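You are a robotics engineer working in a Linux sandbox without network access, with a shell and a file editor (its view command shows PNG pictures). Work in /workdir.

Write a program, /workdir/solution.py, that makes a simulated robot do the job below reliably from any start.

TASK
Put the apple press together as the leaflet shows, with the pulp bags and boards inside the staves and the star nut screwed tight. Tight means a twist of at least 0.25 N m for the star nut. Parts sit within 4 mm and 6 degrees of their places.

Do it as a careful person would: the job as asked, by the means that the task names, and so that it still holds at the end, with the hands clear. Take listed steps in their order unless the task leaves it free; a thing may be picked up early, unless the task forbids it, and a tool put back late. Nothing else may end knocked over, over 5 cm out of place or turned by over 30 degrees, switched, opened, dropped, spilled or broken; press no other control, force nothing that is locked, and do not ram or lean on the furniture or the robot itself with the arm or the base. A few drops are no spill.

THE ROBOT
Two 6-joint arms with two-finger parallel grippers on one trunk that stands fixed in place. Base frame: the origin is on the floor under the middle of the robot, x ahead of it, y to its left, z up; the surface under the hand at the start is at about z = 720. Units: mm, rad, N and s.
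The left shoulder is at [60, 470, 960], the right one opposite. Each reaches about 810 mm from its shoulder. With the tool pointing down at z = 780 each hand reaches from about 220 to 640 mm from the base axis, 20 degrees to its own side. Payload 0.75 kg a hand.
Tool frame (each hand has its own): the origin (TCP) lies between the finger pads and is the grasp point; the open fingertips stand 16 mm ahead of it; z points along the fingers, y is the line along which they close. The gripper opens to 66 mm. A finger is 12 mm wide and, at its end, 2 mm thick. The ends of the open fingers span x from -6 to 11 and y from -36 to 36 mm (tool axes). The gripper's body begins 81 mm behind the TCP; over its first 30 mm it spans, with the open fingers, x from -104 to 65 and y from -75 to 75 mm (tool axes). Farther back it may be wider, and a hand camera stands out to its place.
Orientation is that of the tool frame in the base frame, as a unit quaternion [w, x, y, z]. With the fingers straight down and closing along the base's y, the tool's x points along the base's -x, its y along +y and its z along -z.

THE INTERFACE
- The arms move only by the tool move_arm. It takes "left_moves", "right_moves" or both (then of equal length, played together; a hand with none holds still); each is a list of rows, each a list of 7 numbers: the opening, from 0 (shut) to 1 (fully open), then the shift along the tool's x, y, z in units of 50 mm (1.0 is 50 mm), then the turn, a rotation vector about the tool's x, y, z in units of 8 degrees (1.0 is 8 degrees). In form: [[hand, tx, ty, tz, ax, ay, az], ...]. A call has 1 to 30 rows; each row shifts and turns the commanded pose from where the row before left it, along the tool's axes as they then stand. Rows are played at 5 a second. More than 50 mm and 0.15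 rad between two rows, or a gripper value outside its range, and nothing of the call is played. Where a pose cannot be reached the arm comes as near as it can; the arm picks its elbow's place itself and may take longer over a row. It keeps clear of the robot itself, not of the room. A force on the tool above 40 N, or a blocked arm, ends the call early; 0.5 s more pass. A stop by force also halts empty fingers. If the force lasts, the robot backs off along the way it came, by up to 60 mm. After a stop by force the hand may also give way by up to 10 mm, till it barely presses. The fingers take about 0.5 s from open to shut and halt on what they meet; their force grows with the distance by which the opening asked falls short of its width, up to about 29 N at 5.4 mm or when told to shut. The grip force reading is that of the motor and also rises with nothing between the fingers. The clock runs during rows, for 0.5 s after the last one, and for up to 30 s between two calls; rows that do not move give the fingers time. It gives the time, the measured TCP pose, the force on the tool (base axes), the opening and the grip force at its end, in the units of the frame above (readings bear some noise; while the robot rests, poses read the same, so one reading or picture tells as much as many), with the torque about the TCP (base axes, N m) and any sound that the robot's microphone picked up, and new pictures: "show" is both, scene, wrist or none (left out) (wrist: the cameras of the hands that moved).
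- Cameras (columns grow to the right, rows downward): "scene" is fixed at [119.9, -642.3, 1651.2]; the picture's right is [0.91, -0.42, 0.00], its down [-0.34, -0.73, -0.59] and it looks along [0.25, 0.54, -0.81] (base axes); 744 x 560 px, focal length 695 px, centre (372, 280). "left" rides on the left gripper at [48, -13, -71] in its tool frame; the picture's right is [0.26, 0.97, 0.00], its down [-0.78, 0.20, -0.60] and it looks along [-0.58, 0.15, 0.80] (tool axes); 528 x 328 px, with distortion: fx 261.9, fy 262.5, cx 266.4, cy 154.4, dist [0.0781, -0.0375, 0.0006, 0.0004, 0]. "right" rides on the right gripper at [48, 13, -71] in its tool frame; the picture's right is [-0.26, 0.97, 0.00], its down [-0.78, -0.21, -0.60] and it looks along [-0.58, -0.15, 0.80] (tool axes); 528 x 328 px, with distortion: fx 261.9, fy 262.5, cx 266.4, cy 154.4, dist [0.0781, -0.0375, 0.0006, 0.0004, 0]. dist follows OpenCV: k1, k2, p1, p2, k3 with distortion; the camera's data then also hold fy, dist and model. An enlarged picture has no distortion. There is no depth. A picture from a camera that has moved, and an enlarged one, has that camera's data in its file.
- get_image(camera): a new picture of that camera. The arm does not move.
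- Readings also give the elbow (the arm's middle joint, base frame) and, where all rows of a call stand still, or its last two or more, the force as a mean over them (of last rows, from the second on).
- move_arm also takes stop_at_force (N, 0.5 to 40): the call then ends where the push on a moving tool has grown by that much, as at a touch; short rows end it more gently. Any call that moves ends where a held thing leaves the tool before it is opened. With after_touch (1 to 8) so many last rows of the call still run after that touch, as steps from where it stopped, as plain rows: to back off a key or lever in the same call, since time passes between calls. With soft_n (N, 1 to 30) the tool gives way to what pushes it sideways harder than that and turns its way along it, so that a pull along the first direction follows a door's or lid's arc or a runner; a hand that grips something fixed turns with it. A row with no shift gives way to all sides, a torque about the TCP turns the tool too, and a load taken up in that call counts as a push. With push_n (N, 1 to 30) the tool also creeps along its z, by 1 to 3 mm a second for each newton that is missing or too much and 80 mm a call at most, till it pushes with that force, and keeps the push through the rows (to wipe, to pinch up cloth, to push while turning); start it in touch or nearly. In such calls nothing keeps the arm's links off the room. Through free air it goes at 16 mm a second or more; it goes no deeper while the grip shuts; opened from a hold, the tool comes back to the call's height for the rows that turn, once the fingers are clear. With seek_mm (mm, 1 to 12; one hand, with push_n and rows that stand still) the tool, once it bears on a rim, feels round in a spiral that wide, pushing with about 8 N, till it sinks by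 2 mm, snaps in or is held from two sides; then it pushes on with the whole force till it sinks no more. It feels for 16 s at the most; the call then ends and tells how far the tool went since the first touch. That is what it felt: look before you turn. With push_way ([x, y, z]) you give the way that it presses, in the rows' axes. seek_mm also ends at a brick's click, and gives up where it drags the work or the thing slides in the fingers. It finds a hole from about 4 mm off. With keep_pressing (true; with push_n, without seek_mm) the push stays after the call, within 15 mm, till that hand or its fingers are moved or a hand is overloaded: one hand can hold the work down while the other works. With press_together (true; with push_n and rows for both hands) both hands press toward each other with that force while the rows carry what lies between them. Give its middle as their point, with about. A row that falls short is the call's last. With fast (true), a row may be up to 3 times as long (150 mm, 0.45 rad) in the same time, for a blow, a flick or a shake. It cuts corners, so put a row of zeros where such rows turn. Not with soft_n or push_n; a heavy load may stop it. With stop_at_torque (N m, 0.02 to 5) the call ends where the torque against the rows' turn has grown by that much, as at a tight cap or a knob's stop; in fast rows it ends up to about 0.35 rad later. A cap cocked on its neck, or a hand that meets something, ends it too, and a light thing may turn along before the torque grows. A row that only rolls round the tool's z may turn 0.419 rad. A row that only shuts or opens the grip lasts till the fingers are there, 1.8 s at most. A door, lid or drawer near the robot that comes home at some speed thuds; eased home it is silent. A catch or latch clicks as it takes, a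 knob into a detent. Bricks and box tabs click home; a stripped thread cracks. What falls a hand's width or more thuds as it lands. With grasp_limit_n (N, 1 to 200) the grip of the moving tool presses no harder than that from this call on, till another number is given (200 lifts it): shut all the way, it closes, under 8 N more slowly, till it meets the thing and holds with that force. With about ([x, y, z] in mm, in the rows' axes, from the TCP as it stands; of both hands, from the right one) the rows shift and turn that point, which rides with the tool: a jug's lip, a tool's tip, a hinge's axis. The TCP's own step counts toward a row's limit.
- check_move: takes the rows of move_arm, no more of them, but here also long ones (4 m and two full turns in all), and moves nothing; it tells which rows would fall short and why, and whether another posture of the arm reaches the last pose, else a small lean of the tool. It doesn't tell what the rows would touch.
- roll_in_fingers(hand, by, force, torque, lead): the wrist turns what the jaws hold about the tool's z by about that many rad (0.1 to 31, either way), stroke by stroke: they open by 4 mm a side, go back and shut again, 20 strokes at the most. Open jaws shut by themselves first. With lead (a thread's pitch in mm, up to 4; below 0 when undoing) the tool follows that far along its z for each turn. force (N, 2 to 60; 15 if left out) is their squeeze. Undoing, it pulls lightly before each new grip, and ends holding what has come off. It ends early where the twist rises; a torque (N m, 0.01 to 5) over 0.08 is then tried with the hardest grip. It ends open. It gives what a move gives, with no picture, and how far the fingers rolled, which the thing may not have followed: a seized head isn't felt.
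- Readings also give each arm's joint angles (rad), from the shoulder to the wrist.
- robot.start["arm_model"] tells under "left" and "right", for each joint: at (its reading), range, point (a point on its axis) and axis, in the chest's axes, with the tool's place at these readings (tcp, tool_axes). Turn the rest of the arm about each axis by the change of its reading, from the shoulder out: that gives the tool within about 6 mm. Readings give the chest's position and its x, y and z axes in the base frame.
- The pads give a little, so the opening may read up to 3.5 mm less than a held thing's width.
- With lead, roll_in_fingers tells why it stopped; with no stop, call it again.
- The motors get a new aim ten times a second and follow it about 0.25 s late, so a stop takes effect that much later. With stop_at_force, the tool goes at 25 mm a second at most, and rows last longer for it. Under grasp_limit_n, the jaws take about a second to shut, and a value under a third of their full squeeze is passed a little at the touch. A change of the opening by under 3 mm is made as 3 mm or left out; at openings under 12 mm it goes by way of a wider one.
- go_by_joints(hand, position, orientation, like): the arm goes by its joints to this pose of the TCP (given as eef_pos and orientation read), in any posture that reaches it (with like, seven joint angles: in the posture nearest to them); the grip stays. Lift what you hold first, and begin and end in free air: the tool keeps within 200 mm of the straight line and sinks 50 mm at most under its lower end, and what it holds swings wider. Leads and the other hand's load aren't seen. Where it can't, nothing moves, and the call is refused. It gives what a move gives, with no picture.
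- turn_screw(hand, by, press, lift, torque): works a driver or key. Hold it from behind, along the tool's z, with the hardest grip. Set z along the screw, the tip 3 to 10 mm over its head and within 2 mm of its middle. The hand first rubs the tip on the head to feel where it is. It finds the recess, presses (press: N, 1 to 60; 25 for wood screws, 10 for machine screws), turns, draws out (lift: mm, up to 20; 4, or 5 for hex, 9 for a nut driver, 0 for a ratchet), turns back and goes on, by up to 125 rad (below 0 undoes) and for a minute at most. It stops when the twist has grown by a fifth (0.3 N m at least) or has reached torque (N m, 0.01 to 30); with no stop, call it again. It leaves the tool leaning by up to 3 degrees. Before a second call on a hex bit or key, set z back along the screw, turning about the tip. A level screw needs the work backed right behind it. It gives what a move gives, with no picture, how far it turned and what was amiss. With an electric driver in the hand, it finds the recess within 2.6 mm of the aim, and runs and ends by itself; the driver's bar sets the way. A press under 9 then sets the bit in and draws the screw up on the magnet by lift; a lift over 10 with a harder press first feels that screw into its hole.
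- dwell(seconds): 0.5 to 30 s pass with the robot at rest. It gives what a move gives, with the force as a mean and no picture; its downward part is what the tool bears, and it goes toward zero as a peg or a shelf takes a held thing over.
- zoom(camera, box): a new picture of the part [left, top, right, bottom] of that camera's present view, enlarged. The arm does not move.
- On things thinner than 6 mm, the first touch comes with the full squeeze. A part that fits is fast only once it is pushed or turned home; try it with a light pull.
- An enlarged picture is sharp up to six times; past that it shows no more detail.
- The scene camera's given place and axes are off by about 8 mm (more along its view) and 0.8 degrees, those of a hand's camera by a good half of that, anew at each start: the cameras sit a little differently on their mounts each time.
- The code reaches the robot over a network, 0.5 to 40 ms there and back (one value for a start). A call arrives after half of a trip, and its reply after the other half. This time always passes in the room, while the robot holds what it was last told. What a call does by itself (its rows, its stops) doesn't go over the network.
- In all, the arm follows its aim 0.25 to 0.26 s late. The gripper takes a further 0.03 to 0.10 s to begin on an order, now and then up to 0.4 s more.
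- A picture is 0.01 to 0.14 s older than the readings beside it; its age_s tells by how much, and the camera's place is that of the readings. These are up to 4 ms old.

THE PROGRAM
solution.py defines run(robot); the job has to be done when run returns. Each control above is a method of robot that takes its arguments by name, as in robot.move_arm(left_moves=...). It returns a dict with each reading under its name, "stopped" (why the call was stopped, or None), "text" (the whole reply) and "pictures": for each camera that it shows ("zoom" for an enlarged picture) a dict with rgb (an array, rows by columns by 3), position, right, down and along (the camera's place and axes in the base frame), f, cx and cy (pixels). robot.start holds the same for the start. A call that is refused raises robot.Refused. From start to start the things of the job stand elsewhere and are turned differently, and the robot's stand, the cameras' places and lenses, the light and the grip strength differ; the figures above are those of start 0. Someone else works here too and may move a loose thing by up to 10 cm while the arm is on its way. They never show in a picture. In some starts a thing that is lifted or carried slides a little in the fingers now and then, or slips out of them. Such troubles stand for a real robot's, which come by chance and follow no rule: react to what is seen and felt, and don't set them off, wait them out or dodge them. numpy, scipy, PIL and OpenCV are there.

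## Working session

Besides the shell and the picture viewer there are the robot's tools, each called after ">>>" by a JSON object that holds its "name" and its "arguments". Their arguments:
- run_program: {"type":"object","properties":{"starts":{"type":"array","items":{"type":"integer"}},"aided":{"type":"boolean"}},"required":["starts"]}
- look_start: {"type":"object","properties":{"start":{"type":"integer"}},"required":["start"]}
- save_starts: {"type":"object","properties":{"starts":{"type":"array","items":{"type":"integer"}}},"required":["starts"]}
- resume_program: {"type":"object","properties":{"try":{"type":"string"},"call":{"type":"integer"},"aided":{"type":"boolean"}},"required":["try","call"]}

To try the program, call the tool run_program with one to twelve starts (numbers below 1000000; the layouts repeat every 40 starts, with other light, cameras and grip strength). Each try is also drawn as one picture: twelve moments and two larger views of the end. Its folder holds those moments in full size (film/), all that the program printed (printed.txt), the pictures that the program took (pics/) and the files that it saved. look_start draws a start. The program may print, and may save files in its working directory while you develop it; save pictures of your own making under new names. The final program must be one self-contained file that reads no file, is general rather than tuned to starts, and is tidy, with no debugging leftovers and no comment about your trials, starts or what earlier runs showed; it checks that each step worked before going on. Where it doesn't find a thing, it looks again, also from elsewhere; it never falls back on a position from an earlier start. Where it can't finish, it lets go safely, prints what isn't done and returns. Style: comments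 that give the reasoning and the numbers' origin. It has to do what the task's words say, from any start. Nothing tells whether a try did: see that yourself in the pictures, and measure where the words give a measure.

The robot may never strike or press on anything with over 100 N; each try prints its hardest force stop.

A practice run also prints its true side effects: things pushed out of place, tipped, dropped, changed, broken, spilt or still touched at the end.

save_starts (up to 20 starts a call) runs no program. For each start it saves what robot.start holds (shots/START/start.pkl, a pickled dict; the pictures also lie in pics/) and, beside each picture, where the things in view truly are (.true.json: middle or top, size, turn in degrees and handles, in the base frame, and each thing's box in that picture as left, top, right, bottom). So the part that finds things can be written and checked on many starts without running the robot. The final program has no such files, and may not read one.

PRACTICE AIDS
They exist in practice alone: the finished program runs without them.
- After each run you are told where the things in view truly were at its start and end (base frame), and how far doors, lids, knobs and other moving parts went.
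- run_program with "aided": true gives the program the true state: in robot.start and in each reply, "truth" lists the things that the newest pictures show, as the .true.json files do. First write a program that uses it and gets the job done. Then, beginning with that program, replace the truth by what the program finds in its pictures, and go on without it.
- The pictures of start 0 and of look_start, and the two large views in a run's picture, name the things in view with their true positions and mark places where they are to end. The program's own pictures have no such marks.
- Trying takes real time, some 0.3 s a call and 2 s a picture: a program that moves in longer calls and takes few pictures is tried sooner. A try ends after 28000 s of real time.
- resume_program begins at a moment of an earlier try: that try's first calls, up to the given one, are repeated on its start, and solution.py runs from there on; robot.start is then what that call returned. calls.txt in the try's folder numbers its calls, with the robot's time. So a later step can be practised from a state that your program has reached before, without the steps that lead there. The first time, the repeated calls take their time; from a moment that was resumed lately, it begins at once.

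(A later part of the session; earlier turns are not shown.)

```bash
cd /workdir && cat /tmp/pv.py; cat dev/d.py | head -80; cat src/p75_hands.py
```

```text
exec(open('/workdir/dev/d.py').read())
ims=[]
for p in sys.argv[1:]:
    c=loadjob(p); ims.append(label(cv2.resize(planview(c,[(t.solids(),(255,0,0)) for t in c.things if toppled(t)],ret=True),None,fx=.6,fy=.6,interpolation=cv2.INTER_AREA),p))
    print(p,[(t.kind.name,t.middle.round(),round(lean(t.T))) for t in c.things if t.kind in (BAG,BOARD)])
show(ims,2)
import glob,pickle,time,sys
for f in sorted(glob.glob('/workdir/src/p*.py')): exec(compile(open(f).read(),f,'exec'))
from PIL import Image
np.set_printoptions(precision=2,suppress=True,linewidth=200)
def show(ims,cols=2,out='/tmp/v.png'):
    h=max(i.shape[0] for i in ims); w=max(i.shape[1] for i in ims); M=np.zeros((h*((len(ims)+cols-1)//cols),w*cols,3),np.uint8)
    for k,i in enumerate(ims): M[k//cols*h:k//cols*h+i.shape[0],k%cols*w:k%cols*w+i.shape[1]]=i
    Image.fromarray(M).save(out)
def draw(p,items,scale=1,col=(0,255,0),im=None,occl=True):
    if im is None: im=cv2.resize(p.rgb,None,fx=scale,fy=scale,interpolation=cv2.INTER_AREA if scale<1 else cv2.INTER_CUBIC)
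    for k,(m,T) in enumerate(items):
        for u in Outline(p,m,T,(items[:k]+items[k+1:]+p.robot_solids) if occl else []).uv:
            cv2.circle(im,tuple(int(round(x*16)) for x in (u+.5)*scale-.5),10,col,-1,cv2.LINE_AA,4)
    return im
def label(im,t): cv2.putText(im,str(t),(4,16),0,.5,(0,0,0),3); cv2.putText(im,str(t),(4,16),0,.5,(255,255,255),1); return im
class R0: pass
def load(n,run='013'):
    D=pickle.load(open(f'/workdir/runs/{run}_start{n}/rec.pkl','rb')); r=R0(); r.start=D['start']; return Cell(r),D
def goto(c,d):
    for a,q,w in zip(c.arms,d['q'],d['w']): a.arrive(q); a.width=w
    return Picture(dict(scene=c.scene,left=c.arms[0].camera,right=c.arms[1].camera)[d['cam']],d['data'],c.robot_solids())
def truepan(D): tp=[t for t in D['truth'] if 'pan' in t['name']][0]; return shift(*tp['centre'][:2],720)@turn(Z,rad(tp['yaw']))@shift(0,11)
STARTS=[0,1,2,4,6,7,13,15,17]
def truerack(D):
    S=[t for t in D['truth'] if 'stave' in t['name']]; c=np.array([t['centre'][:2] for t in S]); return shift(*(c.min(0)+c.max(0))/2,729)@turn(Z,rad(S[0]['yaw']+90))
def calibrated(n):
    c,D=load(n); P=truepan(D); K=truerack(D)
    pan=c.add(PAN,P,spread((.4,.4,.3),(.03,.03,.4))); rack=c.add(RACK,K,spread((1,1,.3),(.03,.03,.5)))
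    for it in range(2):
        pics=[]
        for d in D['rec']:
            p=goto(c,d); p.tag=d['tag']
            for th in (pan,rack)[:it+1]:
                f=c.fit(th,[p])
                if f.score>0.4 and f.amount>40: f.accept()
            pics.append(p.freeze())
        if it==0:
            for o in c.arms+[a.camera for a in c.arms]+[c.scene]: c.belief.restart(o.block,np.diag(o.doubt**2))
            pan.put(P,spread((.4,.4,.3),(.03,.03,.4)))
    for p in pics: p.maps={}
    return c,D,pics
import json
def shot_truth(n):
    allt={}
    for cam in('scene','left','right'):
        for t in json.load(open(f'/workdir/shots/{n}/pics/000_{cam}.true.json'))['things']: allt[(t['name'],tuple(t['centre']))]=t
    return dict(truth=list(allt.values()))
def blank(n):
    r=R0(); r.start=pickle.load(open(f'/workdir/shots/{n}/start.pkl','rb')); c=Cell(r); c.unexplored=[]; return c
def closeups():
    A=pickle.load(open('/workdir/runs/009_start0/cal.pkl','rb')); r=R0(); r.start=A['start']; c=Cell(r); P=shift(453,-40,720)@turn(Z,rad(-90)); out={}
    def go(d):
        for a in c.arms: a.arrive(read_joints(d['read'],a.name)); a.width=d['read'][a.name+'_width']
        return Picture(c.arms[d['side']=='right'].camera,d['pic'],c.robot_solids())
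    pan=c.add(PAN,P,spread((.4,.4,.3),(.03,.03,.4)))
    for it in range(2):
        for d in A['D']:
            if d['what']=='pan':
                f=c.fit(pan,[go(d)])
                if f.score>.4: f.accept()
        if it==0:
            for o in c.arms+[a.camera for a in c.arms]: c.belief.restart(o.block,np.diag(o.doubt**2))
    for d in A['D']: out.setdefault(d['what'],[]).append(go(d).freeze())
    return c,out
def loadck(path):
    exec(open('/workdir/dev/harness.py').read().split('def overlay')[0],globals())
    global ROB
    ROB=R0(); return restore(path)
def centre(t): return t.middle
def loadjob(p):
    c=loadck('/workdir/runs/'+p); c.__class__=Job; c.__dict__.setdefault("pushed",[])
    if c.bare.shape!=TILES.shape[:2]: c.bare=np.pad(c.bare,[(2,4),(0,0)]); c.map_under([t for t in c.things if t.kind in GRASPS and t.kind is not STAVE])
    if p<'066':
        m=c.all_of(MAT)[0]; T=c.square_patch()[1]
        if np.linalg.norm((T-m.T)[:2,3])>20: m.local=T
    return c
def planview(c,extra=[],out='/tmp/v.png',ret=False):
    im=np.full((640,1300,3),255,np.uint8); px=lambda p:np.int32(np.c_[620-p[:,1],800-p[:,0]])
    for t in TILES[c.bare>0]: u=px(t[None])[0]; im[max(u[1]-5,0):u[1]+5,u[0]-5:u[0]+5]=(200,215,255)
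    for pairs,col in [(t.solids(),(0,0,0)) for t in c.things]+extra:


# ---------------------------------------------------------------- handling

PRESS = 16.0        # mm by which a command may lead a thing that is held up; the soft arm then presses with 10 to 20 N


class Lost(Exception):
    """A thing is not where it was thought to be, on the table or in the hand."""

    def __init__(self, thing):
        super().__init__(f"a {thing.kind.name} is not where it was")
        self.thing = thing


def misfit(thing, T):
    """How far (mm, degrees) a thing is from a pose, or from the nearest that its symmetry makes the same."""
    D = inv(T) @ thing.T
    period = GRASPS[thing.kind].period
    twist = 0 if thing.kind in (BLOCK, WASHER, NUT) else math.degrees(wrap(heading(D), period))
    off = thing.middle - apply(T, thing.kind.mesh.middle)
    off[2] = max(abs(off[2]) - 2.5, 0)      # what it rests on sets its height, which pictures tell to 2.5 mm
    return np.array([np.linalg.norm(off), math.hypot(lean(D), twist)])


def levelled(thing, T):
    """A thing's own place and heading at the height and level of the pose T, which pictures tell less well."""
    middle = thing.kind.mesh.middle
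    R = rot(Z * heading(thing.T @ inv(T))) @ T[:3, :3]
    return pose((*thing.middle[:2], apply(T, middle)[2]), R) @ shift(*-middle)


def wound(T, nut, angle):
    """The pose T as it is carried along when a nut at the pose `nut` is turned clockwise down its thread."""
    x, y = nut[:2, 3]
    return shift(x, y, -PITCH * angle / (2 * math.pi)) @ turn(Z, -angle) @ shift(-x, -y) @ T


class Hands(Planner):
    """Taking things up and putting them down, under the eyes of all three cameras."""

    # Looking.

    def sees(self, camera, thing):
        return self.in_sight(camera.T, camera, samples(thing), self.bodies(but=[thing]) + self.robot_solids())

    def pictures_of(self, thing):
        """New pictures from those cameras that have a thing in sight, each first corrected by the pan if it can be.

        One that has never been is left out: it may be so far off that it takes one thing's edges for another's.
        """
        pictures = []
        for camera in self.cameras:
            if self.sees(camera, thing) > 0.2:
                due = camera not in self.sighted or (thing is not self.pan
                                                     and apart(camera.T, self.sighted[camera])[0] > 10)
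                if due and self.sees(camera, self.pan) > 0.2:
                    self.sight_pan(self.picture(camera, samples(self.pan)))
                if camera in self.sighted:
                    pictures.append(self.picture(camera, samples(thing), 14))
        return pictures

    def look(self, thing, doubts, about=None, least=LIKE_ENOUGH - 0.05):
        """Fit a thing anew, allowing that it has moved by each of `doubts` in turn.  Returns whether it was seen.

        A wider doubt wins only by a clearly better fit, as it gives more room to a false one.
        """
        pictures = self.pictures_of(thing)
        if not pictures:
            return False
        before, best = self.belief.P.copy(), (least - 0.05, None, None)
        for doubt in doubts:
            thing.loosen(doubt, about)
            fit = self.fit(thing, pictures)
            if fit.likeness > best[0] + 0.05:
                best = fit.likeness, fit, self.belief.P
            self.belief.P = before.copy()
            if fit.likeness > 0.5 and fit.surprise < 4.5:
                break
        if best[1]:
            self.belief.P = best[2]
            best[1].accept()
        return bool(best[1])

    def look_in_hand(self, arm):
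        """See how a thing sits in the fingers now: it can slide along the pads and turn between them."""
        thing = arm.load
        doubts = [spread((1, 0.2, 1), (0.3, 1.5, 0.3)), spread((4, 0.5, 4), (1.5, 6, 1.5)),
                  spread((8, 1, 8), (4, 18, 4))]
        if arm.dropped:
            raise Lost(thing)
        return self.look(thing, doubts, arm.tool @ shift(*PAD))

    def check_pan(self):
        """The pan stands free, so it may have been shifted with all that is in it."""
        shares = {camera: self.sees(camera, self.pan) for camera in self.sighted}
        if self.look(self.pan, [spread((mm, mm, 0), (0, 0, mm / 2)) for mm in (0.15, 3)]):
            self.sighted.update({camera: camera.T for camera in shares if shares[camera] > 0.2})
        elif max(shares.values()) > 0.5:
            raise Lost(self.pan)

    def watch(self, arm, points, postures, thing, anew=False):
        """Have the other hand's camera on these points of a thing, well clear of these postures of this arm.

        A held thing turns most easily about the line along which the fingers close, which shows best along that line.
        """
        other, closing = self.other(arm), arm.tool_at(postures[0])[:3, 1]
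        avoid = Placed([s for q in postures for s in arm.with_load(q)])
        screens = arm.solids(postures[0])
        eye = other.camera.T
        if (not anew and np.linalg.norm(eye[:3, 3] - points.mean(0)) < 400 and abs(eye[:3, 2] @ closing) > 0.4
                and Placed(other.solids()).gap(avoid, 40) >= 40
                and self.in_sight(eye, other.camera, points, self.bodies([thing]) + screens + other.solids()) > 0.7):
            return

        def cost(T, _):
            sameness = np.maximum(0, 1 - np.linalg.norm(T[:, :3, 3] - eye[:3, 3], axis=1) / 150)
            return -2.5 * np.abs(T[:, :3, 2] @ closing) + 5 * anew * sameness

        for share, far in ((0.85, 340), (0.6, 430), (0.35, 600)):
            q = self.viewpoint(other, points, (210, far), (10, 60), cost, share, [thing], avoid, screens)
            way = q is not None and self.route(other, other.q, q)
            if way:
                return other.follow(other.through(way))
        self.go(other, HOME)

    # Taking.

    def approach(self, arm, T):
        """Go to a tool pose, the other arm drawing back if it stands too near."""
        q, other = arm.joints_for(T), self.other(arm)
        if Placed(arm.with_load(q)).gap(Placed(other.solids()), 35) < 35:
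            self.go(other, HOME)
        self.go(arm, q)
        arm.expect(T, 25)

    def bring(self, arm, T, onward, point, within, tries):
        """Home in on the tool pose T till a point (tool axes) is so near its line towards the pose `onward`.

        Returns how near it came.
        """
        way = unit(onward[:3, 3] - T[:3, 3])
        for k in range(tries + 1):
            arm.expect(T, 12)
            miss = apply(arm.tool, point) - apply(T, point)
            aside = np.linalg.norm(np.cross(miss, way))
            if (aside < within * (1 + 0.25 * max(k - 3, 0)) and abs(miss @ way) < 2.5) or k == tries:
                return aside
            arm.home_in(T, onward)

    def hover(self, arm, T, opening, thing, leeway):
        """Go to a tool pose near a thing.  Returns whether that is still within `leeway` (mm, degrees) of its place."""
        if abs(arm.opening - opening) > 3:
            arm.set_opening(opening)
        arm.anchor()
        self.approach(arm, T)
        planned = thing.T
        if not (self.look_in_hand(thing.holder) if thing.holder else
                self.look(thing, [spread((1, 1, 0.3), (0.3, 0.3, 1)), spread((6, 6, 1), (1, 1, 8))])):
            raise Lost(thing)
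        return (np.array(apart(thing.T, planned)) < leeway).all()

    def reach(self, transfer):
        """Bring the open fingers round a thing.  Returns False if it is no longer where the plan took it to be."""
        arm, thing = transfer.arm, transfer.source.thing
        opening = min(transfer.width + 2 * transfer.source.room, FULL_OPENING)
        if not self.hover(arm, thing.T @ transfer.grasp @ shift(z=-BACK), opening, thing, (6, 8)):
            return False
        # The hand is put in line while its fingertips are still short of the thing, and once more round it.
        for short, within in ((26, 1.5), (0, 2.0)):
            tool = thing.T @ transfer.grasp
            arm.glide(tool @ shift(z=-short), speed=0.35)
            self.bring(arm, tool @ shift(z=-short), tool @ shift(z=10), PAD, within, 3)
        return True

    def take(self, transfer):
        arm, berth, thing = transfer.arm, transfer.source, transfer.source.thing
        if not self.reach(transfer):
            return False
        if not arm.pinch(transfer.width):
            self.let_go(arm, transfer.width + 2 * berth.room)
            raise Lost(thing)
        giver = thing.holder
        self.hold(arm, thing)
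        if giver:
            giver.load = None
            self.let_go(giver, giver.gripped + 20)
        # Pinched askew, it may or may not turn square to the pads.
        askew = math.degrees(math.acos(np.abs(transfer.grasp[:3, 1]).max()))
        thing.loosen(spread(0, (0, 0, 0.6 * askew)), thing.T @ pose(apply(transfer.grasp, PAD)))
        arm.glide(*[w @ arm.tool for w in berth.way], speed=0.35)
        return True

    def hold(self, arm, thing):
        """The pads centre the thing and turn it square to them; along them it may be anywhere near."""
        arm.load, arm.gripped = thing, arm.width
        thing.put(thing.T, spread(0, 0), arm)
        thing.loosen(spread((2, 1.2, 2), (1.5, 3, 2)), arm.tool @ shift(*PAD))

    # Putting down.

    def let_go(self, arm, opening):
        if arm.load:
            arm.load.put(arm.load.T, spread(1, 1))
        arm.load = None
        arm.set_opening(opening)
        arm.glide(arm.tool @ shift(z=-BACK), gain=0)

    def arrive(self, transfer):
        """Bring the held thing to just over the mouth of its berth.  Returns False if the plan no longer holds."""
        arm, berth, thing = transfer.arm, transfer.target, transfer.arm.load

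        def tool(way):
            return way @ transfer.goal @ inv(thing.local)

        def steady():
            """Whether the thing is seen, and sits in the fingers much as the plan took it to."""
            if not self.look_in_hand(arm):
                self.watch(arm, points, postures, thing, anew=True)
                if not self.look_in_hand(arm):
                    raise Lost(thing)
            return (np.array(apart(inv(thing.local), transfer.grasp)) < (4, 4)).all()

        low, high = berth.way[0], berth.way[-1]
        postures = [arm.joints_for(tool(w)) for w in berth.way + [shift(z=60) @ high]]
        postures += self.sweep(arm, tool(np.eye(4)), transfer.goal, berth.stroke)
        points = np.r_[samples(thing, low @ transfer.goal), samples(thing, high @ transfer.goal)]
        self.watch(arm, points, postures, thing)
        self.check_pan()
        if (np.array(apart(self.pan.T, berth.landmark)) > (5, 4)).any():
            return False
        if berth.seat:
            transfer.goal = self.pan.T @ inv(berth.landmark) @ transfer.goal
        self.approach(arm, tool(high))
        if not steady():
            return False
        arm.glide(*[tool(w) for w in berth.way[::-1]], speed=0.35, gain=0.4)
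        within = berth.seat.within if berth.seat else 3
        if steady() and self.bring(arm, tool(low), tool(np.eye(4)), thing.local[:3, 3], within, 6) < within + 1.2:
            return True
        arm.glide(*[w @ inv(low) @ arm.tool for w in berth.way[1:]], speed=0.35, gain=0)
        return False

    def sink(self, arm, goal, height):
        """Push the held thing down, by its command, till it would be so high over the pose `goal` or is held up."""
        while True:
            left = arm.load.T[2, 3] - goal[2, 3] - height
            step = min(left, PRESS - arm.lead)
            if step > 1:
                arm.nudge(*[-Z * s for s in np.linspace(0, step, math.ceil(step / 3) + 1)[1:]])
            if step <= 1 or step == left:
                return arm.load.T[2, 3] - goal[2, 3]

    def enter(self, arm, goal, mouth):
        """Get the held thing through the mouth of its seat.  Returns whether it went in.

        Where it catches, the soft arm presses it on the rim with some 7 N while a small circle finds the opening.
        """
        height = self.sink(arm, goal, max(mouth - 11, 0))
        for radius in (2.5, 3.5):
            if height > mouth - 5.5:
                arm.nudge(*[radius * (rot(Z * rad(a)) @ X) for a in range(0, 361, 45)], np.zeros(3))
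                height = arm.load.T[2, 3] - goal[2, 3]
        return height <= mouth - 5.5

    def sweep(self, arm, T, nut, angle):
        """Postures all through a stroke from the tool pose T, and drawn back from those."""
        return [arm.joints_for(wound(T, nut, a) @ shift(z=z))
                for a in np.arange(0, angle + 0.01, rad(30)) for z in (0, -BACK)]

    def wind(self, arm, T, nut, angle, pace=7, **options):
        """Take the tool from pose T round a nut at that pose, at so many degrees a row."""
        poses = [wound(T, nut, angle * share) for share in eased(abs(angle) / rad(pace))]
        arm.follow(list(arm.joints_for(np.array(poses))), **options)

    def deliver(self, transfer, leeway):
        """Put the held thing down within `leeway` (mm, degrees) of its berth.  Returns False if it is still held."""
        if not self.arrive(transfer):
            return False
        arm, berth, thing, goal = transfer.arm, transfer.target, transfer.arm.load, transfer.goal
        mouth = berth.seat.mouth if berth.seat else 0
        if not mouth or self.enter(arm, goal, mouth):
            # Pressed hard, the arm would give way sideways and drag the thing along.
            if self.sink(arm, goal, -1.0) > 2.5 and mouth:
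                self.sink(arm, goal, -2.0)
            if berth.stroke:
                self.wind(arm, shift(z=-2) @ goal @ inv(thing.local), goal, berth.stroke, gain=0)
            if self.look_in_hand(arm) and (misfit(thing, goal) < leeway).all():
                self.let_go(arm, arm.gripped + 1 + 2 * berth.room)
                return True
        rise = shift(z=goal[2, 3] - thing.T[2, 3])
        arm.glide(*[w @ rise @ arm.tool for w in berth.way], speed=0.3, gain=0)
        return False
```

```bash
cd /workdir && cat src/p74_plans.py; cat src/p70_grasps.py
```

```text
# ------------------------------------------------------------------- plans

class Seat:
    """A part's place in the press, given in the pan's axes.

    The part begins to enter it `mouth` mm higher up and has to be `within` so many mm of its line by then.
    Each of `ways` is (cost, points in the seat's axes from just over the mouth out into free air), and each
    of `strokes` is (cost, angle by which the part is turned there before it is let go).
    """

    def __init__(self, kind, local, mouth, within, room, ways, strokes=((0, 0),)):
        self.kind, self.local, self.mouth, self.within, self.room = kind, local, mouth, within, room
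        self.ways, self.strokes = ways, strokes


def on_spindle(kind, z):
    mouth = SPINDLE_TOP - z
    return Seat(kind, shift(z=z), mouth, 0.9, 5, [(0, [(0, 0, mouth + 4.5), (0, 0, mouth + 32)]),
                                                  (0.4, [(0, 0, mouth + 4.5), (0, 0, mouth + 16)])])


def beside_spindle(z):
    """Ways for a half-round part: in from outside or, where the arm is too short for that, along its flat face."""
    return [(toll, [(0, 0, z), (0, 1, z + 18), (x, y, z + 21)]) for x, y, toll in ((0, 25, 0), (25, 7, 1), (-25, 7, 1))]


# A stave that came straight down could catch on the board, 4 mm beside it.  So it comes in low: from outside
# or, where the arm is too short for that, from the side on which there is no stave yet.
STAVE_WAYS = [(toll + extra, [(0, 0, 23), (2, 0, high - 2), (x, y, high)])
              for high, extra in ((55, 0), (36, 0.3)) for x, y, toll in ((22, 0, 0), (9, 22, 0.2), (9, -22, 0.2))]
BAG_SEATS = [Seat(BAG, turn(Z, a) @ shift(z=FLOOR), 18.5, 1.3, 3, beside_spindle(24)) for a in (0, math.pi)]
BOARD_SEATS = [Seat(BOARD, turn(Z, a) @ shift(z=115), 0, 1.3, 3, beside_spindle(6)) for a in (0, math.pi)]
STAVE_SEATS = [Seat(STAVE, turn(Z, rad(30 * k)) @ shift(POCKET_RADIUS, 0, FLOOR), 18.5, 0.9, 3, STAVE_WAYS)
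               for k in range(12)]
HOOP_SEAT = Seat(HOOP, shift(z=132), 18, 0.9, 4, [(0, [(0, 0, 22), (0, 0, 68)])])
BLOCK_SEAT, WASHER_SEAT = on_spindle(BLOCK, 131), on_spindle(WASHER, 159.5)
# The nut is first set on the spindle's top.  It is turned by whole sixths, so that the grip is the same each time.
STROKES = [(0, rad(120)), (0.8, rad(60))]
NUT_SEAT = Seat(NUT, shift(z=SPINDLE_TOP - 1), 0, 0.9, 8.5, [(0, [(0, 0, 5.5), (0, 0, 30)])], STROKES)
# The leaflet's steps 2 to 9.  Within a step the order is free.
STEPS = [BAG_SEATS, BOARD_SEATS, STAVE_SEATS[:6], STAVE_SEATS[6:], [HOOP_SEAT], [BLOCK_SEAT], [WASHER_SEAT], [NUT_SEAT]]
LIFT = [(0, 0, 20), (0, 0, 45)]     # the way up from where a thing is taken
DETOUR = 2.0        # what it costs to put a thing down on the way and take it anew


def toppled(thing):
    return thing.kind is BAG and 45 < lean(thing.T) < 135 and not thing.holder


class Planner(Survey):
    """Choosing the order of the parts, and for each the arm, the grasp and any stop on the way."""

    def __init__(self, robot):
        super().__init__(robot)
        self.later = {}         # the seats for the present kind of part that are still to come, and their berths

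    def loose(self, kind):
        return [t for t in self.all_of(kind) if t.seat is None]

    def stand_in(self, kind, T):
        part = copy.copy(self.probe)
        part.kind, part.local = kind, T
        return part

    def open_seats(self, seats):
        return [seat for seat in seats if all(thing.seat is not seat for thing in self.things)]

    def source(self, thing):
        """The fingers open well clear of a thing, unless it is in the pan or something else is too close for that."""
        if thing.holder:
            return Held(thing, GRASPS[thing.kind].only(inv(thing.local), thing.holder.width + 1))
        for room in (8.5, 5, 3)[2 * int(np.linalg.norm((thing.middle - self.pan.T[:3, 3])[:2]) < 80):]:
            berth = Berth(self, thing, thing.T, LIFT, room)
            if self.taking(berth) < 2 * DETOUR:
                break
        return berth

    def taking(self, source):
        return Transfer(self.arms, [(source, Held(source.thing, source.grasps))]).cost

    def ration(self, sources):
        """Put a toll on those of some like parts that later seats will need.

        Many a seat is within reach of one arm only, and so is many a part.
        """
        costs = np.array([[min(Transfer(self.arms, [(source, b) for b in berths], 3 * DETOUR).cost, 3 * DETOUR)
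                           for berths in self.later.values()] for source in sources])
        without = [np.delete(costs, k, 0) for k in range(len(sources))]
        tolls = [rest[linear_sum_assignment(rest)].sum() for rest in without]
        for source, toll in zip(sources, tolls):
            source.toll = toll - min(tolls)

    def berths(self, seat, thing):
        T = self.pan.T @ seat.local
        berths = [Berth(self, thing, T, np.array(way) @ T[:3, :3].T, seat.room, toll + extra, seat, stroke)
                  for toll, way in seat.ways for extra, stroke in seat.strokes]
        return [b for b in berths if Placed(thing.solids(b.way[-1] @ T)).gap(b.obstacles, 8) >= 8]

    def order(self, kind):
        """The open seats for a kind, with their berths, in an order in which no part is in the way of a later one.

        It is found backwards: with all of them filled, the part that is easiest to take out goes in last.
        """
        steps = [self.open_seats(step) for step in STEPS if step[0].kind is kind]
        things, order = list(self.things), {}
        parts = {seat: self.stand_in(kind, self.pan.T @ seat.local) for step in steps for seat in step}

        def cost(seat):
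            return Transfer(self.arms, [(Held(parts[seat], GRASPS[kind]), berth) for berth in berths[seat]]).cost

        for step in steps[::-1]:
            for _ in step:
                self.things = things + list(parts.values())
                berths = {seat: self.berths(seat, parts[seat]) for seat in step if seat in parts}
                last = min(berths, key=cost)
                order = {last: berths[last], **order}
                del parts[last]
        self.things = things
        return order

    def neighbours(self, thing):
        """All that stands out from the table and the work boards, but for this thing."""
        return Placed([s for t in self.things if t is not thing and not t.holder
                       for s in t.solids()[t.kind in (MAT, TRAY):]] + [(STAND, np.eye(4))])

    def stations(self, thing, rests, count):
        """Up to so many berths, drawn at random round the pan, at which a thing can be left in one of these poses."""
        others = self.neighbours(thing)
        for _ in range(30 * count):
            rest = rests[self.random.integers(len(rests))]
            x, y = self.random.normal((self.pan.T[0, 3] - 60, self.pan.T[1, 3] / 2), (100, 190))
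            place = shift(x, y) @ turn(Z, self.random.uniform(-math.pi, math.pi))
            level = self.level_under(thing.kind, place, rest)
            gap = Placed(thing.solids(shift(z=level) @ place @ rest)).gap(others, 45) if level else 0
            # A toppled bag needs room round it to be stood up.
            roomy = all(math.dist(bag.middle[:2], (x, y)) > 200 for bag in filter(toppled, self.things))
            if gap > 12 and count and roomy:
                count -= 1
                yield Berth(self, thing, shift(z=level) @ place @ rest, [(0, 0, 6), (0, 0, 36)], 6, (45 - gap) / 60)

    def meetings(self, thing):
        """Berths in mid-air, drawn at random, at which one hand could hold a stave or the hoop out to the other.

        A lying stave can only be taken nearly square to its length, which does not suit every pocket.
        A narrow table has no room for the hoop where both arms reach it.
        """
        others, mesh = self.neighbours(thing), thing.kind.mesh
        angles = ((90, 90, 0), (25, 20, 40)) if thing.kind is STAVE else (0, (90, 0, 0))
        for _ in range(900):
            x, y, z = self.random.uniform((260, -150, 50), (520, 150, 260))
            slant, slope, roll = np.radians(self.random.normal(*angles))
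            T = shift(x, y, TABLE + z) @ turn(Z, slant) @ turn(Y, slope) @ turn(Z, roll) @ shift(*-mesh.middle)
            if Placed(thing.solids(T)).gap(others, 30) >= 30:
                # Were it to fall, it had better fall only a little way, and onto the bare table.
                below = Placed(thing.solids(shift(z=25 - z) @ T)).gap(others, 30)
                edge = max(self.off_table(apply(T, mesh.corners)).max() + 30, 0)
                yield Berth(self, thing, T, [], 8.5, z / 200 + (30 - max(below, 0) + edge) / 25)

    def park(self, source, rests):
        """A transfer to any station, in the first of these poses for which there is one."""
        for rest in rests:
            transfer = Transfer(self.arms, [(source, station) for station in self.stations(source.thing, [rest], 80)])
            if transfer:
                return transfer.chosen()
        raise Stuck(f"no way was found to move a {source.thing.kind.name}")

    def plan(self, seat, things, detour=DETOUR, whim=0.0):
        """The first transfer on the cheapest way of one of these things to a seat, directly or by a station.

        Random tolls of up to `whim` keep a choice that has failed from being made over and over.
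        """
        part = things[0] if len(things) == 1 else self.stand_in(seat.kind, np.eye(4))     # all others stay obstacles
        sources, targets = [self.source(thing) for thing in things], self.berths(seat, part)
        if len(sources) > 1:
            self.ration(sources)
        elif part.holder and part.kind in (STAVE, HOOP):
            sources.append(Offer(self, part, part.T, part.holder, part.holder.q))
        for source in sources:
            source.toll += self.random.uniform(0, whim, len(source.grasps.costs))
        for target in targets:
            target.toll += self.random.uniform(0, whim)
        best = Transfer(self.arms, [(s, t) for s in sources for t in targets])
        if best.cost < detour + 0.5:
            return best.chosen()
        total, rests, easiest = best.cost, [rest for rest, _ in seat.kind.rests], min(sources, key=self.taking)
        least = self.taking(easiest) + detour
        # A stave is laid on its face or its edge, whichever suits the next grasp; all else stays upright.
        stations = self.stations(part, rests if seat.kind is STAVE else rests[:1], 900)
        meetings = self.meetings(part) if seat.kind in (STAVE, HOOP) else []
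        for stops in (meetings, stations) if seat.kind is STAVE else (stations, meetings):
            for n, stop in enumerate(stops):
                if total <= least or (n >= 200 and total < np.inf):
                    break
                first = Transfer(self.arms, [(s, stop) for s in sources], total - detour)
                if first:
                    if not stop.way:
                        stop = Offer(self, part, stop.T, first.arm, first.arm.joints_for(first.goal @ first.grasp))
                    second = Transfer(self.arms, [(stop, t) for t in targets], total - detour - first.cost)
                    if second:
                        best, total = first, first.cost + second.cost + detour
        # If one stop will not do, the thing is moved anyhow, and upright if it can be: from there it may.
        return best.chosen() if best else self.park(easiest, rests)


# ------------------------------------------------------------------ grasps

PAD = np.array([3.0, 0.0, 10.0])    # the middle of the finger pads, in the tool's axes
BACK = 42.0                         # mm that the open hand comes in and draws off along its fingers


class Grasps:
    """The ways to pinch a kind of thing, and the turns after which the thing is the same as before.

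    Each of `holds` is a line (point between the pads, closing direction, width, cost) and a tilt (degrees) by which
    the hand, coming from above and either way round, leans about that line.  The thing is the same after each turn
    by `period` degrees and, if it is `reversible`, upside down.
    """

    def __init__(self, kind, holds, period, reversible=False):
        self.period = rad(period)
        ends = [np.eye(4)] + [shift(z=2 * kind.mesh.middle[2]) @ turn(Y, math.pi)] * reversible
        self.symmetries = np.array([turn(Z, rad(a)) @ end for end in ends for a in range(0, 360, period)])
        body, rows = Placed([(s, np.eye(4)) for s in kind.solids]), []
        for (point, closing, width, cost), tilt in holds:
            ahead = rot(closing * rad(tilt)) @ -Z
            for y in (closing, -closing):
                R = np.c_[np.cross(y, ahead), y, ahead]
                G = pose(point - R @ PAD, R)
                if Placed(hand_solids(G, width)[2:]).gap(body, 6) >= 6:
                    rows.append((G, width, cost))
        self.poses, self.widths, self.costs = (np.array(column) for column in zip(*rows))

    @cached_property
    def attitudes(self):
        """All the ways in which the thing can be turned, about 20 degrees apart."""
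        k = np.arange(200)
        height = 1 - (k + 0.5) / 100
        spiral = np.c_[np.sqrt(1 - height[:, None] ** 2) * np.c_[np.cos(2.4 * k), np.sin(2.4 * k)], height]
        ups = []
        for up in np.r_[[Z, -Z, Y, -Y], spiral]:
            if all((self.symmetries[:, :3, :3] @ up @ other).max() < math.cos(rad(14)) for other in ups):
                ups.append(up)
        return [turn(Z, rad(degrees)) @ turn(Y, -math.acos(z)) @ turn(Z, -math.atan2(y, x))
                for x, y, z in ups for degrees in range(0, 360, 18)]

    def only(self, G, width):
        """The same thing with this one grasp."""
        single = copy.copy(self)
        single.poses, single.widths, single.costs = G[None], np.array([width]), np.zeros(1)
        return single


def half_round_lines(r, flat, z, cost=0.0):
    """From flat to round face.  The spindle stands at the flat's middle, so the finger has to go in beside it."""
    lines = []
    for x in (0, 11, -11, 16, -16, 21, -21):
        top = math.sqrt(r * r - max(abs(x) - 3, 0) ** 2)
        lines.append(((x, (top + flat) / 2, z), Y, top - flat, cost + abs(x) / 20))
    return lines


def slanting_lines(r, flat, z):
    """Along a radius, askew to the flat face.  They hold less well, but the hand can lean in other directions."""
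    lines = []
    for degrees in (12, -12, 22, -22, 32, -32):
        closing, near = rot(Z * rad(degrees)) @ Y, flat / math.cos(rad(degrees)) - 5 * abs(math.tan(rad(degrees)))
        lines.append((closing * (r + near) / 2 + Z * z, closing, r - near, 1.5 + abs(degrees) / 8))
    return lines


TILTS = range(-80, 81, 8)
STAVE_TOP = STAVE_LENGTH - 8
# The lines off a stave's axis keep the fingertips off the table where it lies.  Those at its middle get it
# out of a corner.
STAVE_ENDS = [((0, 0, STAVE_TOP), X, 10, 0), ((0, 0, STAVE_TOP), Y, 22, 0.8),
              ((4, 0, STAVE_TOP), Y, 22, 1.6), ((-4, 0, STAVE_TOP), Y, 22, 1.6)]
STAVE_MIDDLES = [line for side in (1, -1) for line in (((0, 7 * side, 72), X, 10, 3), ((4 * side, 0, 72), Y, 22, 3))]
GRASPS = {
    STAVE: Grasps(STAVE, [*product(STAVE_ENDS, TILTS), *product(STAVE_MIDDLES, (-90, -70, -50, 50, 70, 90))],
                  180, True),
    BAG: Grasps(BAG, product(half_round_lines(50, 9, 76) + slanting_lines(50, 9, 76), TILTS), 360, True),
    BOARD: Grasps(BOARD, product(half_round_lines(52, 8, 10.5) + half_round_lines(52, 8, 12.5, 0.7)
                                 + slanting_lines(52, 8, 10.5), TILTS), 360, True),
    BLOCK: Grasps(BLOCK, product([((0, 0, 21), X, 56, 0)], TILTS), 15, True),
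    WASHER: Grasps(WASHER, product([((0, 0, 8.5), X, 42, 0)], TILTS), 15, True),
    # The last line is for a nut that lies on its star.
    NUT: Grasps(NUT, [*product([((0, 0, 22), Y, 49, 0), ((0, 0, 22), X, 56, 0.6)], range(-176, 181, 8)),
                      *product([((0, 0, 17), Y, 49, 1)], range(104, 257, 8))], 60),
    HOOP: Grasps(HOOP, product([((66, 0, 35), X, 7, 0)], TILTS), 180)}


def near_turret(tools):
    """Whether the hand comes within the 115 mm of a shoulder's axis that the robot keeps it out of (by check_move)."""
    x, y, z = np.moveaxis(tools[..., :3, :3] @ HAND_ENDS.T + tools[..., :3, 3:], -2, 0)
    return ((np.hypot(x - 60, np.abs(y) - 470) < 120) & (z < 945)).any(-1)


def strain(q, tools):
    """What speaks against postures: a leaning hand, and joints near their ends or the arm near its full stretch."""
    tilt = np.arccos(np.clip(-tools[..., 2, 2], -1, 1))
    room = np.minimum(q - Q_LOW, Q_HIGH - q)
    cost = 0.5 * tilt ** 2 + (np.maximum(0, 1 - room / [0.2, 0.2, 0.4, 0.4, 0.3, 0.3]) ** 2).sum(-1)
    return np.where(reachable(q, 0.03) & (tilt < rad(88)) & ~near_turret(tools), cost, np.inf)


class Berth:
    """A pose at which a thing is taken or left, and what each grasp of each arm would cost there.

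    `way` are the shifts (base axes) that lead the held thing from there into free air; a berth in mid-air has none.
    `room` is how far each open finger stands off the thing, `toll` is what speaks against the berth itself, and
    the hand has to be able to turn the thing there by the angle `stroke`, clockwise.
    """

    def __init__(self, cell, thing, T, way, room, toll=0.0, seat=None, stroke=0.0):
        self.cell, self.thing, self.T, self.room, self.toll, self.seat = cell, thing, T, room, toll, seat
        self.way, self.grasps, self.known, self.stroke = [pose(w) for w in way], GRASPS[thing.kind], {}, stroke
        self.landmark, self.shunned = cell.pan.T, None

    def survey(self, arm, grasps):
        """Postures and their strain for every symmetry and grasp, heedless of obstacles, and each grasp's least."""
        if (arm, grasps) not in self.known:
            tools = (self.T @ grasps.symmetries)[:, None] @ grasps.poses
            turned = [self.T @ turn(Z, -a) @ inv(self.T) @ tools for a in np.arange(self.stroke, 0.01, -rad(20))]
            tools = np.array([w @ tools for w in self.way[::-1]] + [tools @ shift(z=-BACK), tools] + turned[::-1]
                             + [t @ shift(z=-BACK) for t in turned[:1]])
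            q = arm.joints_for(tools)
            steady = np.abs(np.diff(q, axis=0)).max((0, 3)) < 1.0
            cost = strain(q, tools)
            cost = np.where(steady, (cost[len(self.way) + 1] + cost.max(0)) / 2, np.inf)
            self.known[arm, grasps] = q, cost, cost.min(0)
        return self.known[arm, grasps]

    @cached_property
    def obstacles(self):
        return self.cell.obstacles(None, but=[self.thing])

    def least(self, arm, grasps):
        """For each grasp, what it costs at the very least, as far as that has been worked out."""
        return self.survey(arm, grasps)[2]

    def cost(self, arm, grasps, k):
        """What grasp k costs with the obstacles in mind, and the symmetry to use."""
        if (arm, grasps, k) not in self.known:
            q, strains, least = self.survey(arm, grasps)
            width, best = grasps.widths[k], (np.inf, 0)
            for s in np.argsort(strains[:, k]):
                if strains[s, k] >= best[0]:
                    break
                fingers, rest = 6.0, 8.0        # clearances that are enough; much less is only a last resort
                for n, posture in list(enumerate(q[:, s, k]))[::-1]:
                    solids = arm.solids(posture, min(width + 2 * self.room * (n >= len(self.way)), FULL_OPENING))
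                    fingers = Placed(solids[:2]).gap(self.obstacles, fingers)
                    rest = Placed(solids[2:]).gap(self.obstacles, rest) if fingers > 0 else 0
                    if rest < 5 or (self.shunned and Placed(solids).gap(self.shunned, 40) < 40):
                        break
                else:
                    cramped = 1.5 * (1 - fingers / 6) ** 2 + 3 * max(0, 1 - fingers) + (8 - rest)
                    best = min(best, (strains[s, k] + cramped, s))
            self.known[arm, grasps, k], least[k] = best, best[0]
        return self.known[arm, grasps, k]


class Offer(Berth):
    """A thing at T as one arm, in the posture q, holds it out to the other."""

    def __init__(self, cell, thing, T, giver, q):
        super().__init__(cell, thing, T, [], 8.5)
        self.giver, self.shunned = giver, Placed(giver.solids(q, FULL_OPENING))

    def least(self, arm, grasps):
        return super().least(arm, grasps) + (np.inf if arm is self.giver else 0)


class Held:
    """Stands in for a berth where the thing is in a hand already, or where any grasp will do."""

    def __init__(self, thing, grasps):
        self.thing, self.grasps, self.T, self.toll = thing, grasps, thing.T, 0.0

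    def least(self, arm, grasps):
        return np.full(len(grasps.poses), 0 if self.thing.holder in (arm, None) else np.inf)

    def cost(self, arm, grasps, k):
        return 0.0, 0


class Transfer:
    """The cheapest way, if it costs less than `bound`, for an arm to bring a thing from a source to a target."""

    def __init__(self, arms, pairs, bound=np.inf):
        self.cost = np.inf
        options = []
        for source, target in pairs:
            for arm in arms:
                tolls = source.grasps.costs + source.toll + target.toll
                least = tolls + source.least(arm, source.grasps) + target.least(arm, source.grasps)
                options += [(least[k], tolls[k], k, arm, source, target) for k in np.flatnonzero(least < bound)]
        for least, toll, k, arm, source, target in sorted(options, key=lambda o: o[0]):
            if least >= self.cost:
                break
            grasps = source.grasps
            there, end = target.cost(arm, grasps, k)
            here, start = source.cost(arm, grasps, k) if there < np.inf else (0, 0)
            if here + there + toll < min(self.cost, bound):
                self.cost, self.width = here + there + toll, grasps.widths[k]
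                self.arm, self.source, self.target = arm, source, target
                self.symmetry, self.grasp = grasps.symmetries[start], grasps.poses[k]
                self.goal = target.T @ grasps.symmetries[end]

    def chosen(self):
        """Turn the thing's axes so that `grasp` is the tool's pose in them, and `goal` theirs at the end."""
        self.source.thing.relabel(self.symmetry)
        return self

    def __bool__(self):
        return bool(self.cost < np.inf)
```

```bash
cd /workdir && python /tmp/pv.py 073_start30/ck_107.pkl 075_start46/ck_250.pkl 075_start46/ck_367.pkl 075_start47/ck_109.pkl; cat src/p30_shapes.py | sed -n 1,128p
```

```text
073_start30/ck_107.pkl [('board', array([ 660., -271.,  728.]), 0), ('board', array([ 570., -125.,  737.]), 0), ('bag', array([ 420., -396.,  740.]), 90), ('bag', array([345., -27., 762.]), 90)]
075_start46/ck_250.pkl [('bag', array([493.,  49., 793.]), 0), ('bag', array([549.,  69., 792.]), 0), ('board', array([ 712., -280.,  734.]), 12), ('board', array([ 673., -132.,  737.]), 0)]
075_start46/ck_367.pkl [('bag', array([493.,  49., 793.]), 0), ('bag', array([549.,  69., 793.]), 0), ('board', array([ 714., -283.,  735.]), 21), ('board', array([551.,  70., 843.]), 0)]
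075_start47/ck_109.pkl [('bag', array([351., -86., 771.]), 0), ('board', array([ 366., -239.,  737.]), 0), ('board', array([ 575., -147.,  735.]), 3), ('bag', array([ 365., -430.,  740.]), 90)]


# ------------------------------------------------------------------ shapes
# Sizes are those of the parts themselves, measured in calibrated close-up pictures.  A part's origin
# is the middle of its underside as it stands in the finished press (the pan's: on the table).

TABLE = 720.0           # table top, from the robot's description
BOARD_TOP = 729.0       # the parts are laid out on and beside two 9 mm work boards
FLOOR = 30.0            # the pan's floor, over the table
POCKET_RADIUS = 61.0    # twelve pockets, every 30 degrees from the rib
POCKET_TOP = 48.5
SPINDLE_TOP = 180.0
STAVE_LENGTH = 120.0
PITCH = 2.0             # of the spindle's thread


class Kind:
    """A sort of thing: its look (mesh, colour), the convex solids that it fills, and the ways it can lie.

    Each of `rests` is (turn about x, turn about z before that, turn after which it looks the same), in degrees.
    The mesh is true to about `vague` mm, which no number of edges in a picture can make up for.
    """

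    def __init__(self, name, colour, rests, faces, solids=None, vague=0.3, **look):
        self.name, self.colour, self.vague = name, colour, vague
        self.mesh = Mesh(*faces, **look)
        self.solids = [Solid(s) for s in (faces if solids is None else solids)]
        self.rests = [(self.resting(turn(X, rad(over)) @ turn(Z, rad(round_z))), rad(period))
                      for over, round_z, period in rests]

    def resting(self, T):
        """The pose T, shifted so that the thing stands on the origin."""
        x, y, _ = apply(T, self.mesh.middle)
        return shift(-x, -y, -apply(T, self.mesh.corners)[:, 2].min()) @ T


def half_round(r, flat, n):
    a = np.linspace(math.asin(flat / r), math.pi - math.asin(flat / r), n)
    return r * np.c_[np.cos(a), np.sin(a)]


def bored_disc(r, height):
    return lathe([(r, 0), (r, height), (8.7, height), (6.7, height - 2), (6.7, 0)], 32, closed=True)


def fence(inner, outer, z0, z1):
    return loft([ring(outer, z0), ring(outer, z1), ring(inner, z1), ring(inner, z0)], closed=True)


def pan_kind():
    """Its rib lies along x and its spout points along -y; what is drawn of it looks the same every 30 degrees."""
    pocket = fence(rectangle(10.5, 22.5), rectangle(17.5, 29.6), FLOOR, POCKET_TOP)
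    faces = [lathe([(87, 24), (91.2, 45.8), (90.7, 45.8), (84.5, FLOOR)], 48),
             lathe([(6, FLOOR), (6, SPINDLE_TOP - 1), (5, SPINDLE_TOP)], 16)]
    faces += [apply(turn(Z, rad(30 * k)) @ shift(POCKET_RADIUS), pocket) for k in range(12)]
    solids = [lathe([(94, 0), (94, POCKET_TOP)], 16), lathe([(6.2, FLOOR), (6.2, SPINDLE_TOP)], 12),
              box(-8, 8, -116, -90, 0, 37)]
    return Kind("pan", "red", [(0, 0, 30)], faces, solids, vague=0.15)


LUGS = [box(x - 3.5, x + 3.5, -12.5, 12.5, 20, 45) for x in (66, -66)]


def hoop_kind():
    """A skirt that goes round the staves, a rim that lies on them, and two lugs on its x axis."""
    band = lathe([(72.5, 0), (72.5, 20), (55, 20), (55, 17), (69, 17), (69, 0)], 48, closed=True)
    sectors = [apply(turn(Z, rad(30 * k)), prism([[73, -19.5], [73, 19.5], [54, 14.5], [54, -14.5]], 0, 20))
               for k in range(12)]
    return Kind("hoop", "red", [(0, 0, 180)], [band] + LUGS, sectors + LUGS, vague=0.4)


def nut_kind():
    a = np.arange(36) * rad(10)
    star = ((24.5 + 3.7 * np.cos(6 * a)) * np.array([np.cos(a), np.sin(a)])).T
    hub = lathe([(15, 0), (15, 14)], 16)
    return Kind("nut", "black", [(0, 0, 60), (53, 0, 360), (90, 0, 360), (180, 0, 60)],
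                [prism(star, 14, 28), hub], [prism(star[::6], 14, 28), hub], vague=0.6, spacing=2.0, relief=0.15)


PAN, HOOP, NUT = pan_kind(), hoop_kind(), nut_kind()
STAVE = Kind("stave", "oak", [(90, 90, 180), (90, 0, 180)], [box(-5, 5, -11, 11, 0, STAVE_LENGTH)],
             vague=0.2, spacing=2.5, rounding=1.5)
BAG = Kind("bag", "cream", [(0, 0, 360), (90, 0, 180), (90, 180, 180), (90, 162, 360)],
           [prism(half_round(50, 9, 21), 0, 85)], [prism(half_round(50, 9, 11), 0, 85)], vague=0.6, rounding=4.0)
BOARD = Kind("board", "oak", [(0, 0, 360), (90, 0, 180), (90, 180, 180)],
             [prism(half_round(52, 8, 21), 0, 16)], [prism(half_round(52, 8, 11), 0, 16)], rounding=1.2)
BLOCK = Kind("block", "walnut", [(0, 0, 1), (90, 0, 180)], [bored_disc(28, 28.5)], [prism(circle(28, 16), 0, 28.5)])
WASHER = Kind("washer", "grey", [(0, 0, 1), (90, 0, 180)], [bored_disc(21, 12)], [prism(circle(21, 16), 0, 12)])

# The staves wait in two rows of six sockets.
SOCKETS = [shift(x, y) for x in (-31, 31) for y in range(-110, 111, 44)]
RACK = Kind("rack", "oak", [(0, 0, 180)], [apply(T, STAVE.mesh.quads) for T in SOCKETS], spacing=5.0, rounding=1.5)
TRAY = Kind("rack's board", "beech", [],
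            [apply(T, fence(rectangle(13, 26), rectangle(19, 32), 0, 10)) for T in SOCKETS],
            [box(-60, 250, -135, 135, TABLE - BOARD_TOP, 0), box(-41, -21, -127, 127, 0, 11),
             box(21, 41, -127, 127, 0, 11)], spacing=6.0)
MAT = Kind("work board", "beech", [(0, 0, 90)], [prism(rectangle(270, 270), 0, BOARD_TOP - TABLE)], spacing=6.0)
# An A3 card that leans back by 30 degrees on a foot.  It faces the robot, to within 45 degrees.
LEAFLET = Kind("leaflet", "white", [(0, 0, 90)],
               [loft([ring(oblong(x - 2, x + 2, -211, 211), z) for x, z in ((0, 0), (147, 257))])],
               [loft([ring(oblong(-4, 195, -214, 214), 0), ring(oblong(143, 153, -214, 214), 260)])], spacing=10.0)


def finger(side):
    sections = [(-75, -21, 21, 6, 27), (-43, -27, 27, 5, 27), (16, -2, 8, 0, 1.5)]     # z, x from, to, y from, to
    return Solid(loft([ring(oblong(x0, x1, *sorted((side * y0, side * y1))), z) for z, x0, x1, y0, y1 in sections]))


FULL_OPENING = 66.0
FINGERS = [finger(1), finger(-1)]
# In the tool's axes: the fingers' rail, the gripper's body, and the housings on either side of it.
PALM = [Solid(b) for b in (box(-20, 20, -75, 75, -100, -73), box(-40, 30, -38, 38, -175, -90),
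                           box(-118, -30, -24, 24, -140, -92))]
CAMERA_HOUSING = Solid(box(20, 63, -27, 27, -100, -72))
HAND_ENDS = np.array([[0, 35, 16], [0, -35, 16], [0, 75, -80], [0, -75, -80], [-118, 0, -116], [63, 0, -86]])
# In the axes of the links: turret, upper arm, the two halves of the forearm, wrist.
LIMBS = [Solid(b) for b in (box(-50, 50, -62, 62, -127, 35), box(-30, 75, -52, 52, 0, 325),
                            box(-30, 30, -50, 50, -20, 200), box(-30, 30, -38, 38, 0, 115),
                            box(-25, 25, -36, 36, -20, 50))]


def hand_solids(T, opening):
    fingers = [(f, T @ shift(y=side * opening / 2)) for f, side in zip(FINGERS, (1, -1))]
    return fingers + [(s, T) for s in PALM + [CAMERA_HOUSING]]


def arm_solids(frames, opening):
    return hand_solids(frames[-1], opening) + list(zip(LIMBS[1:], frames[1:]))
```

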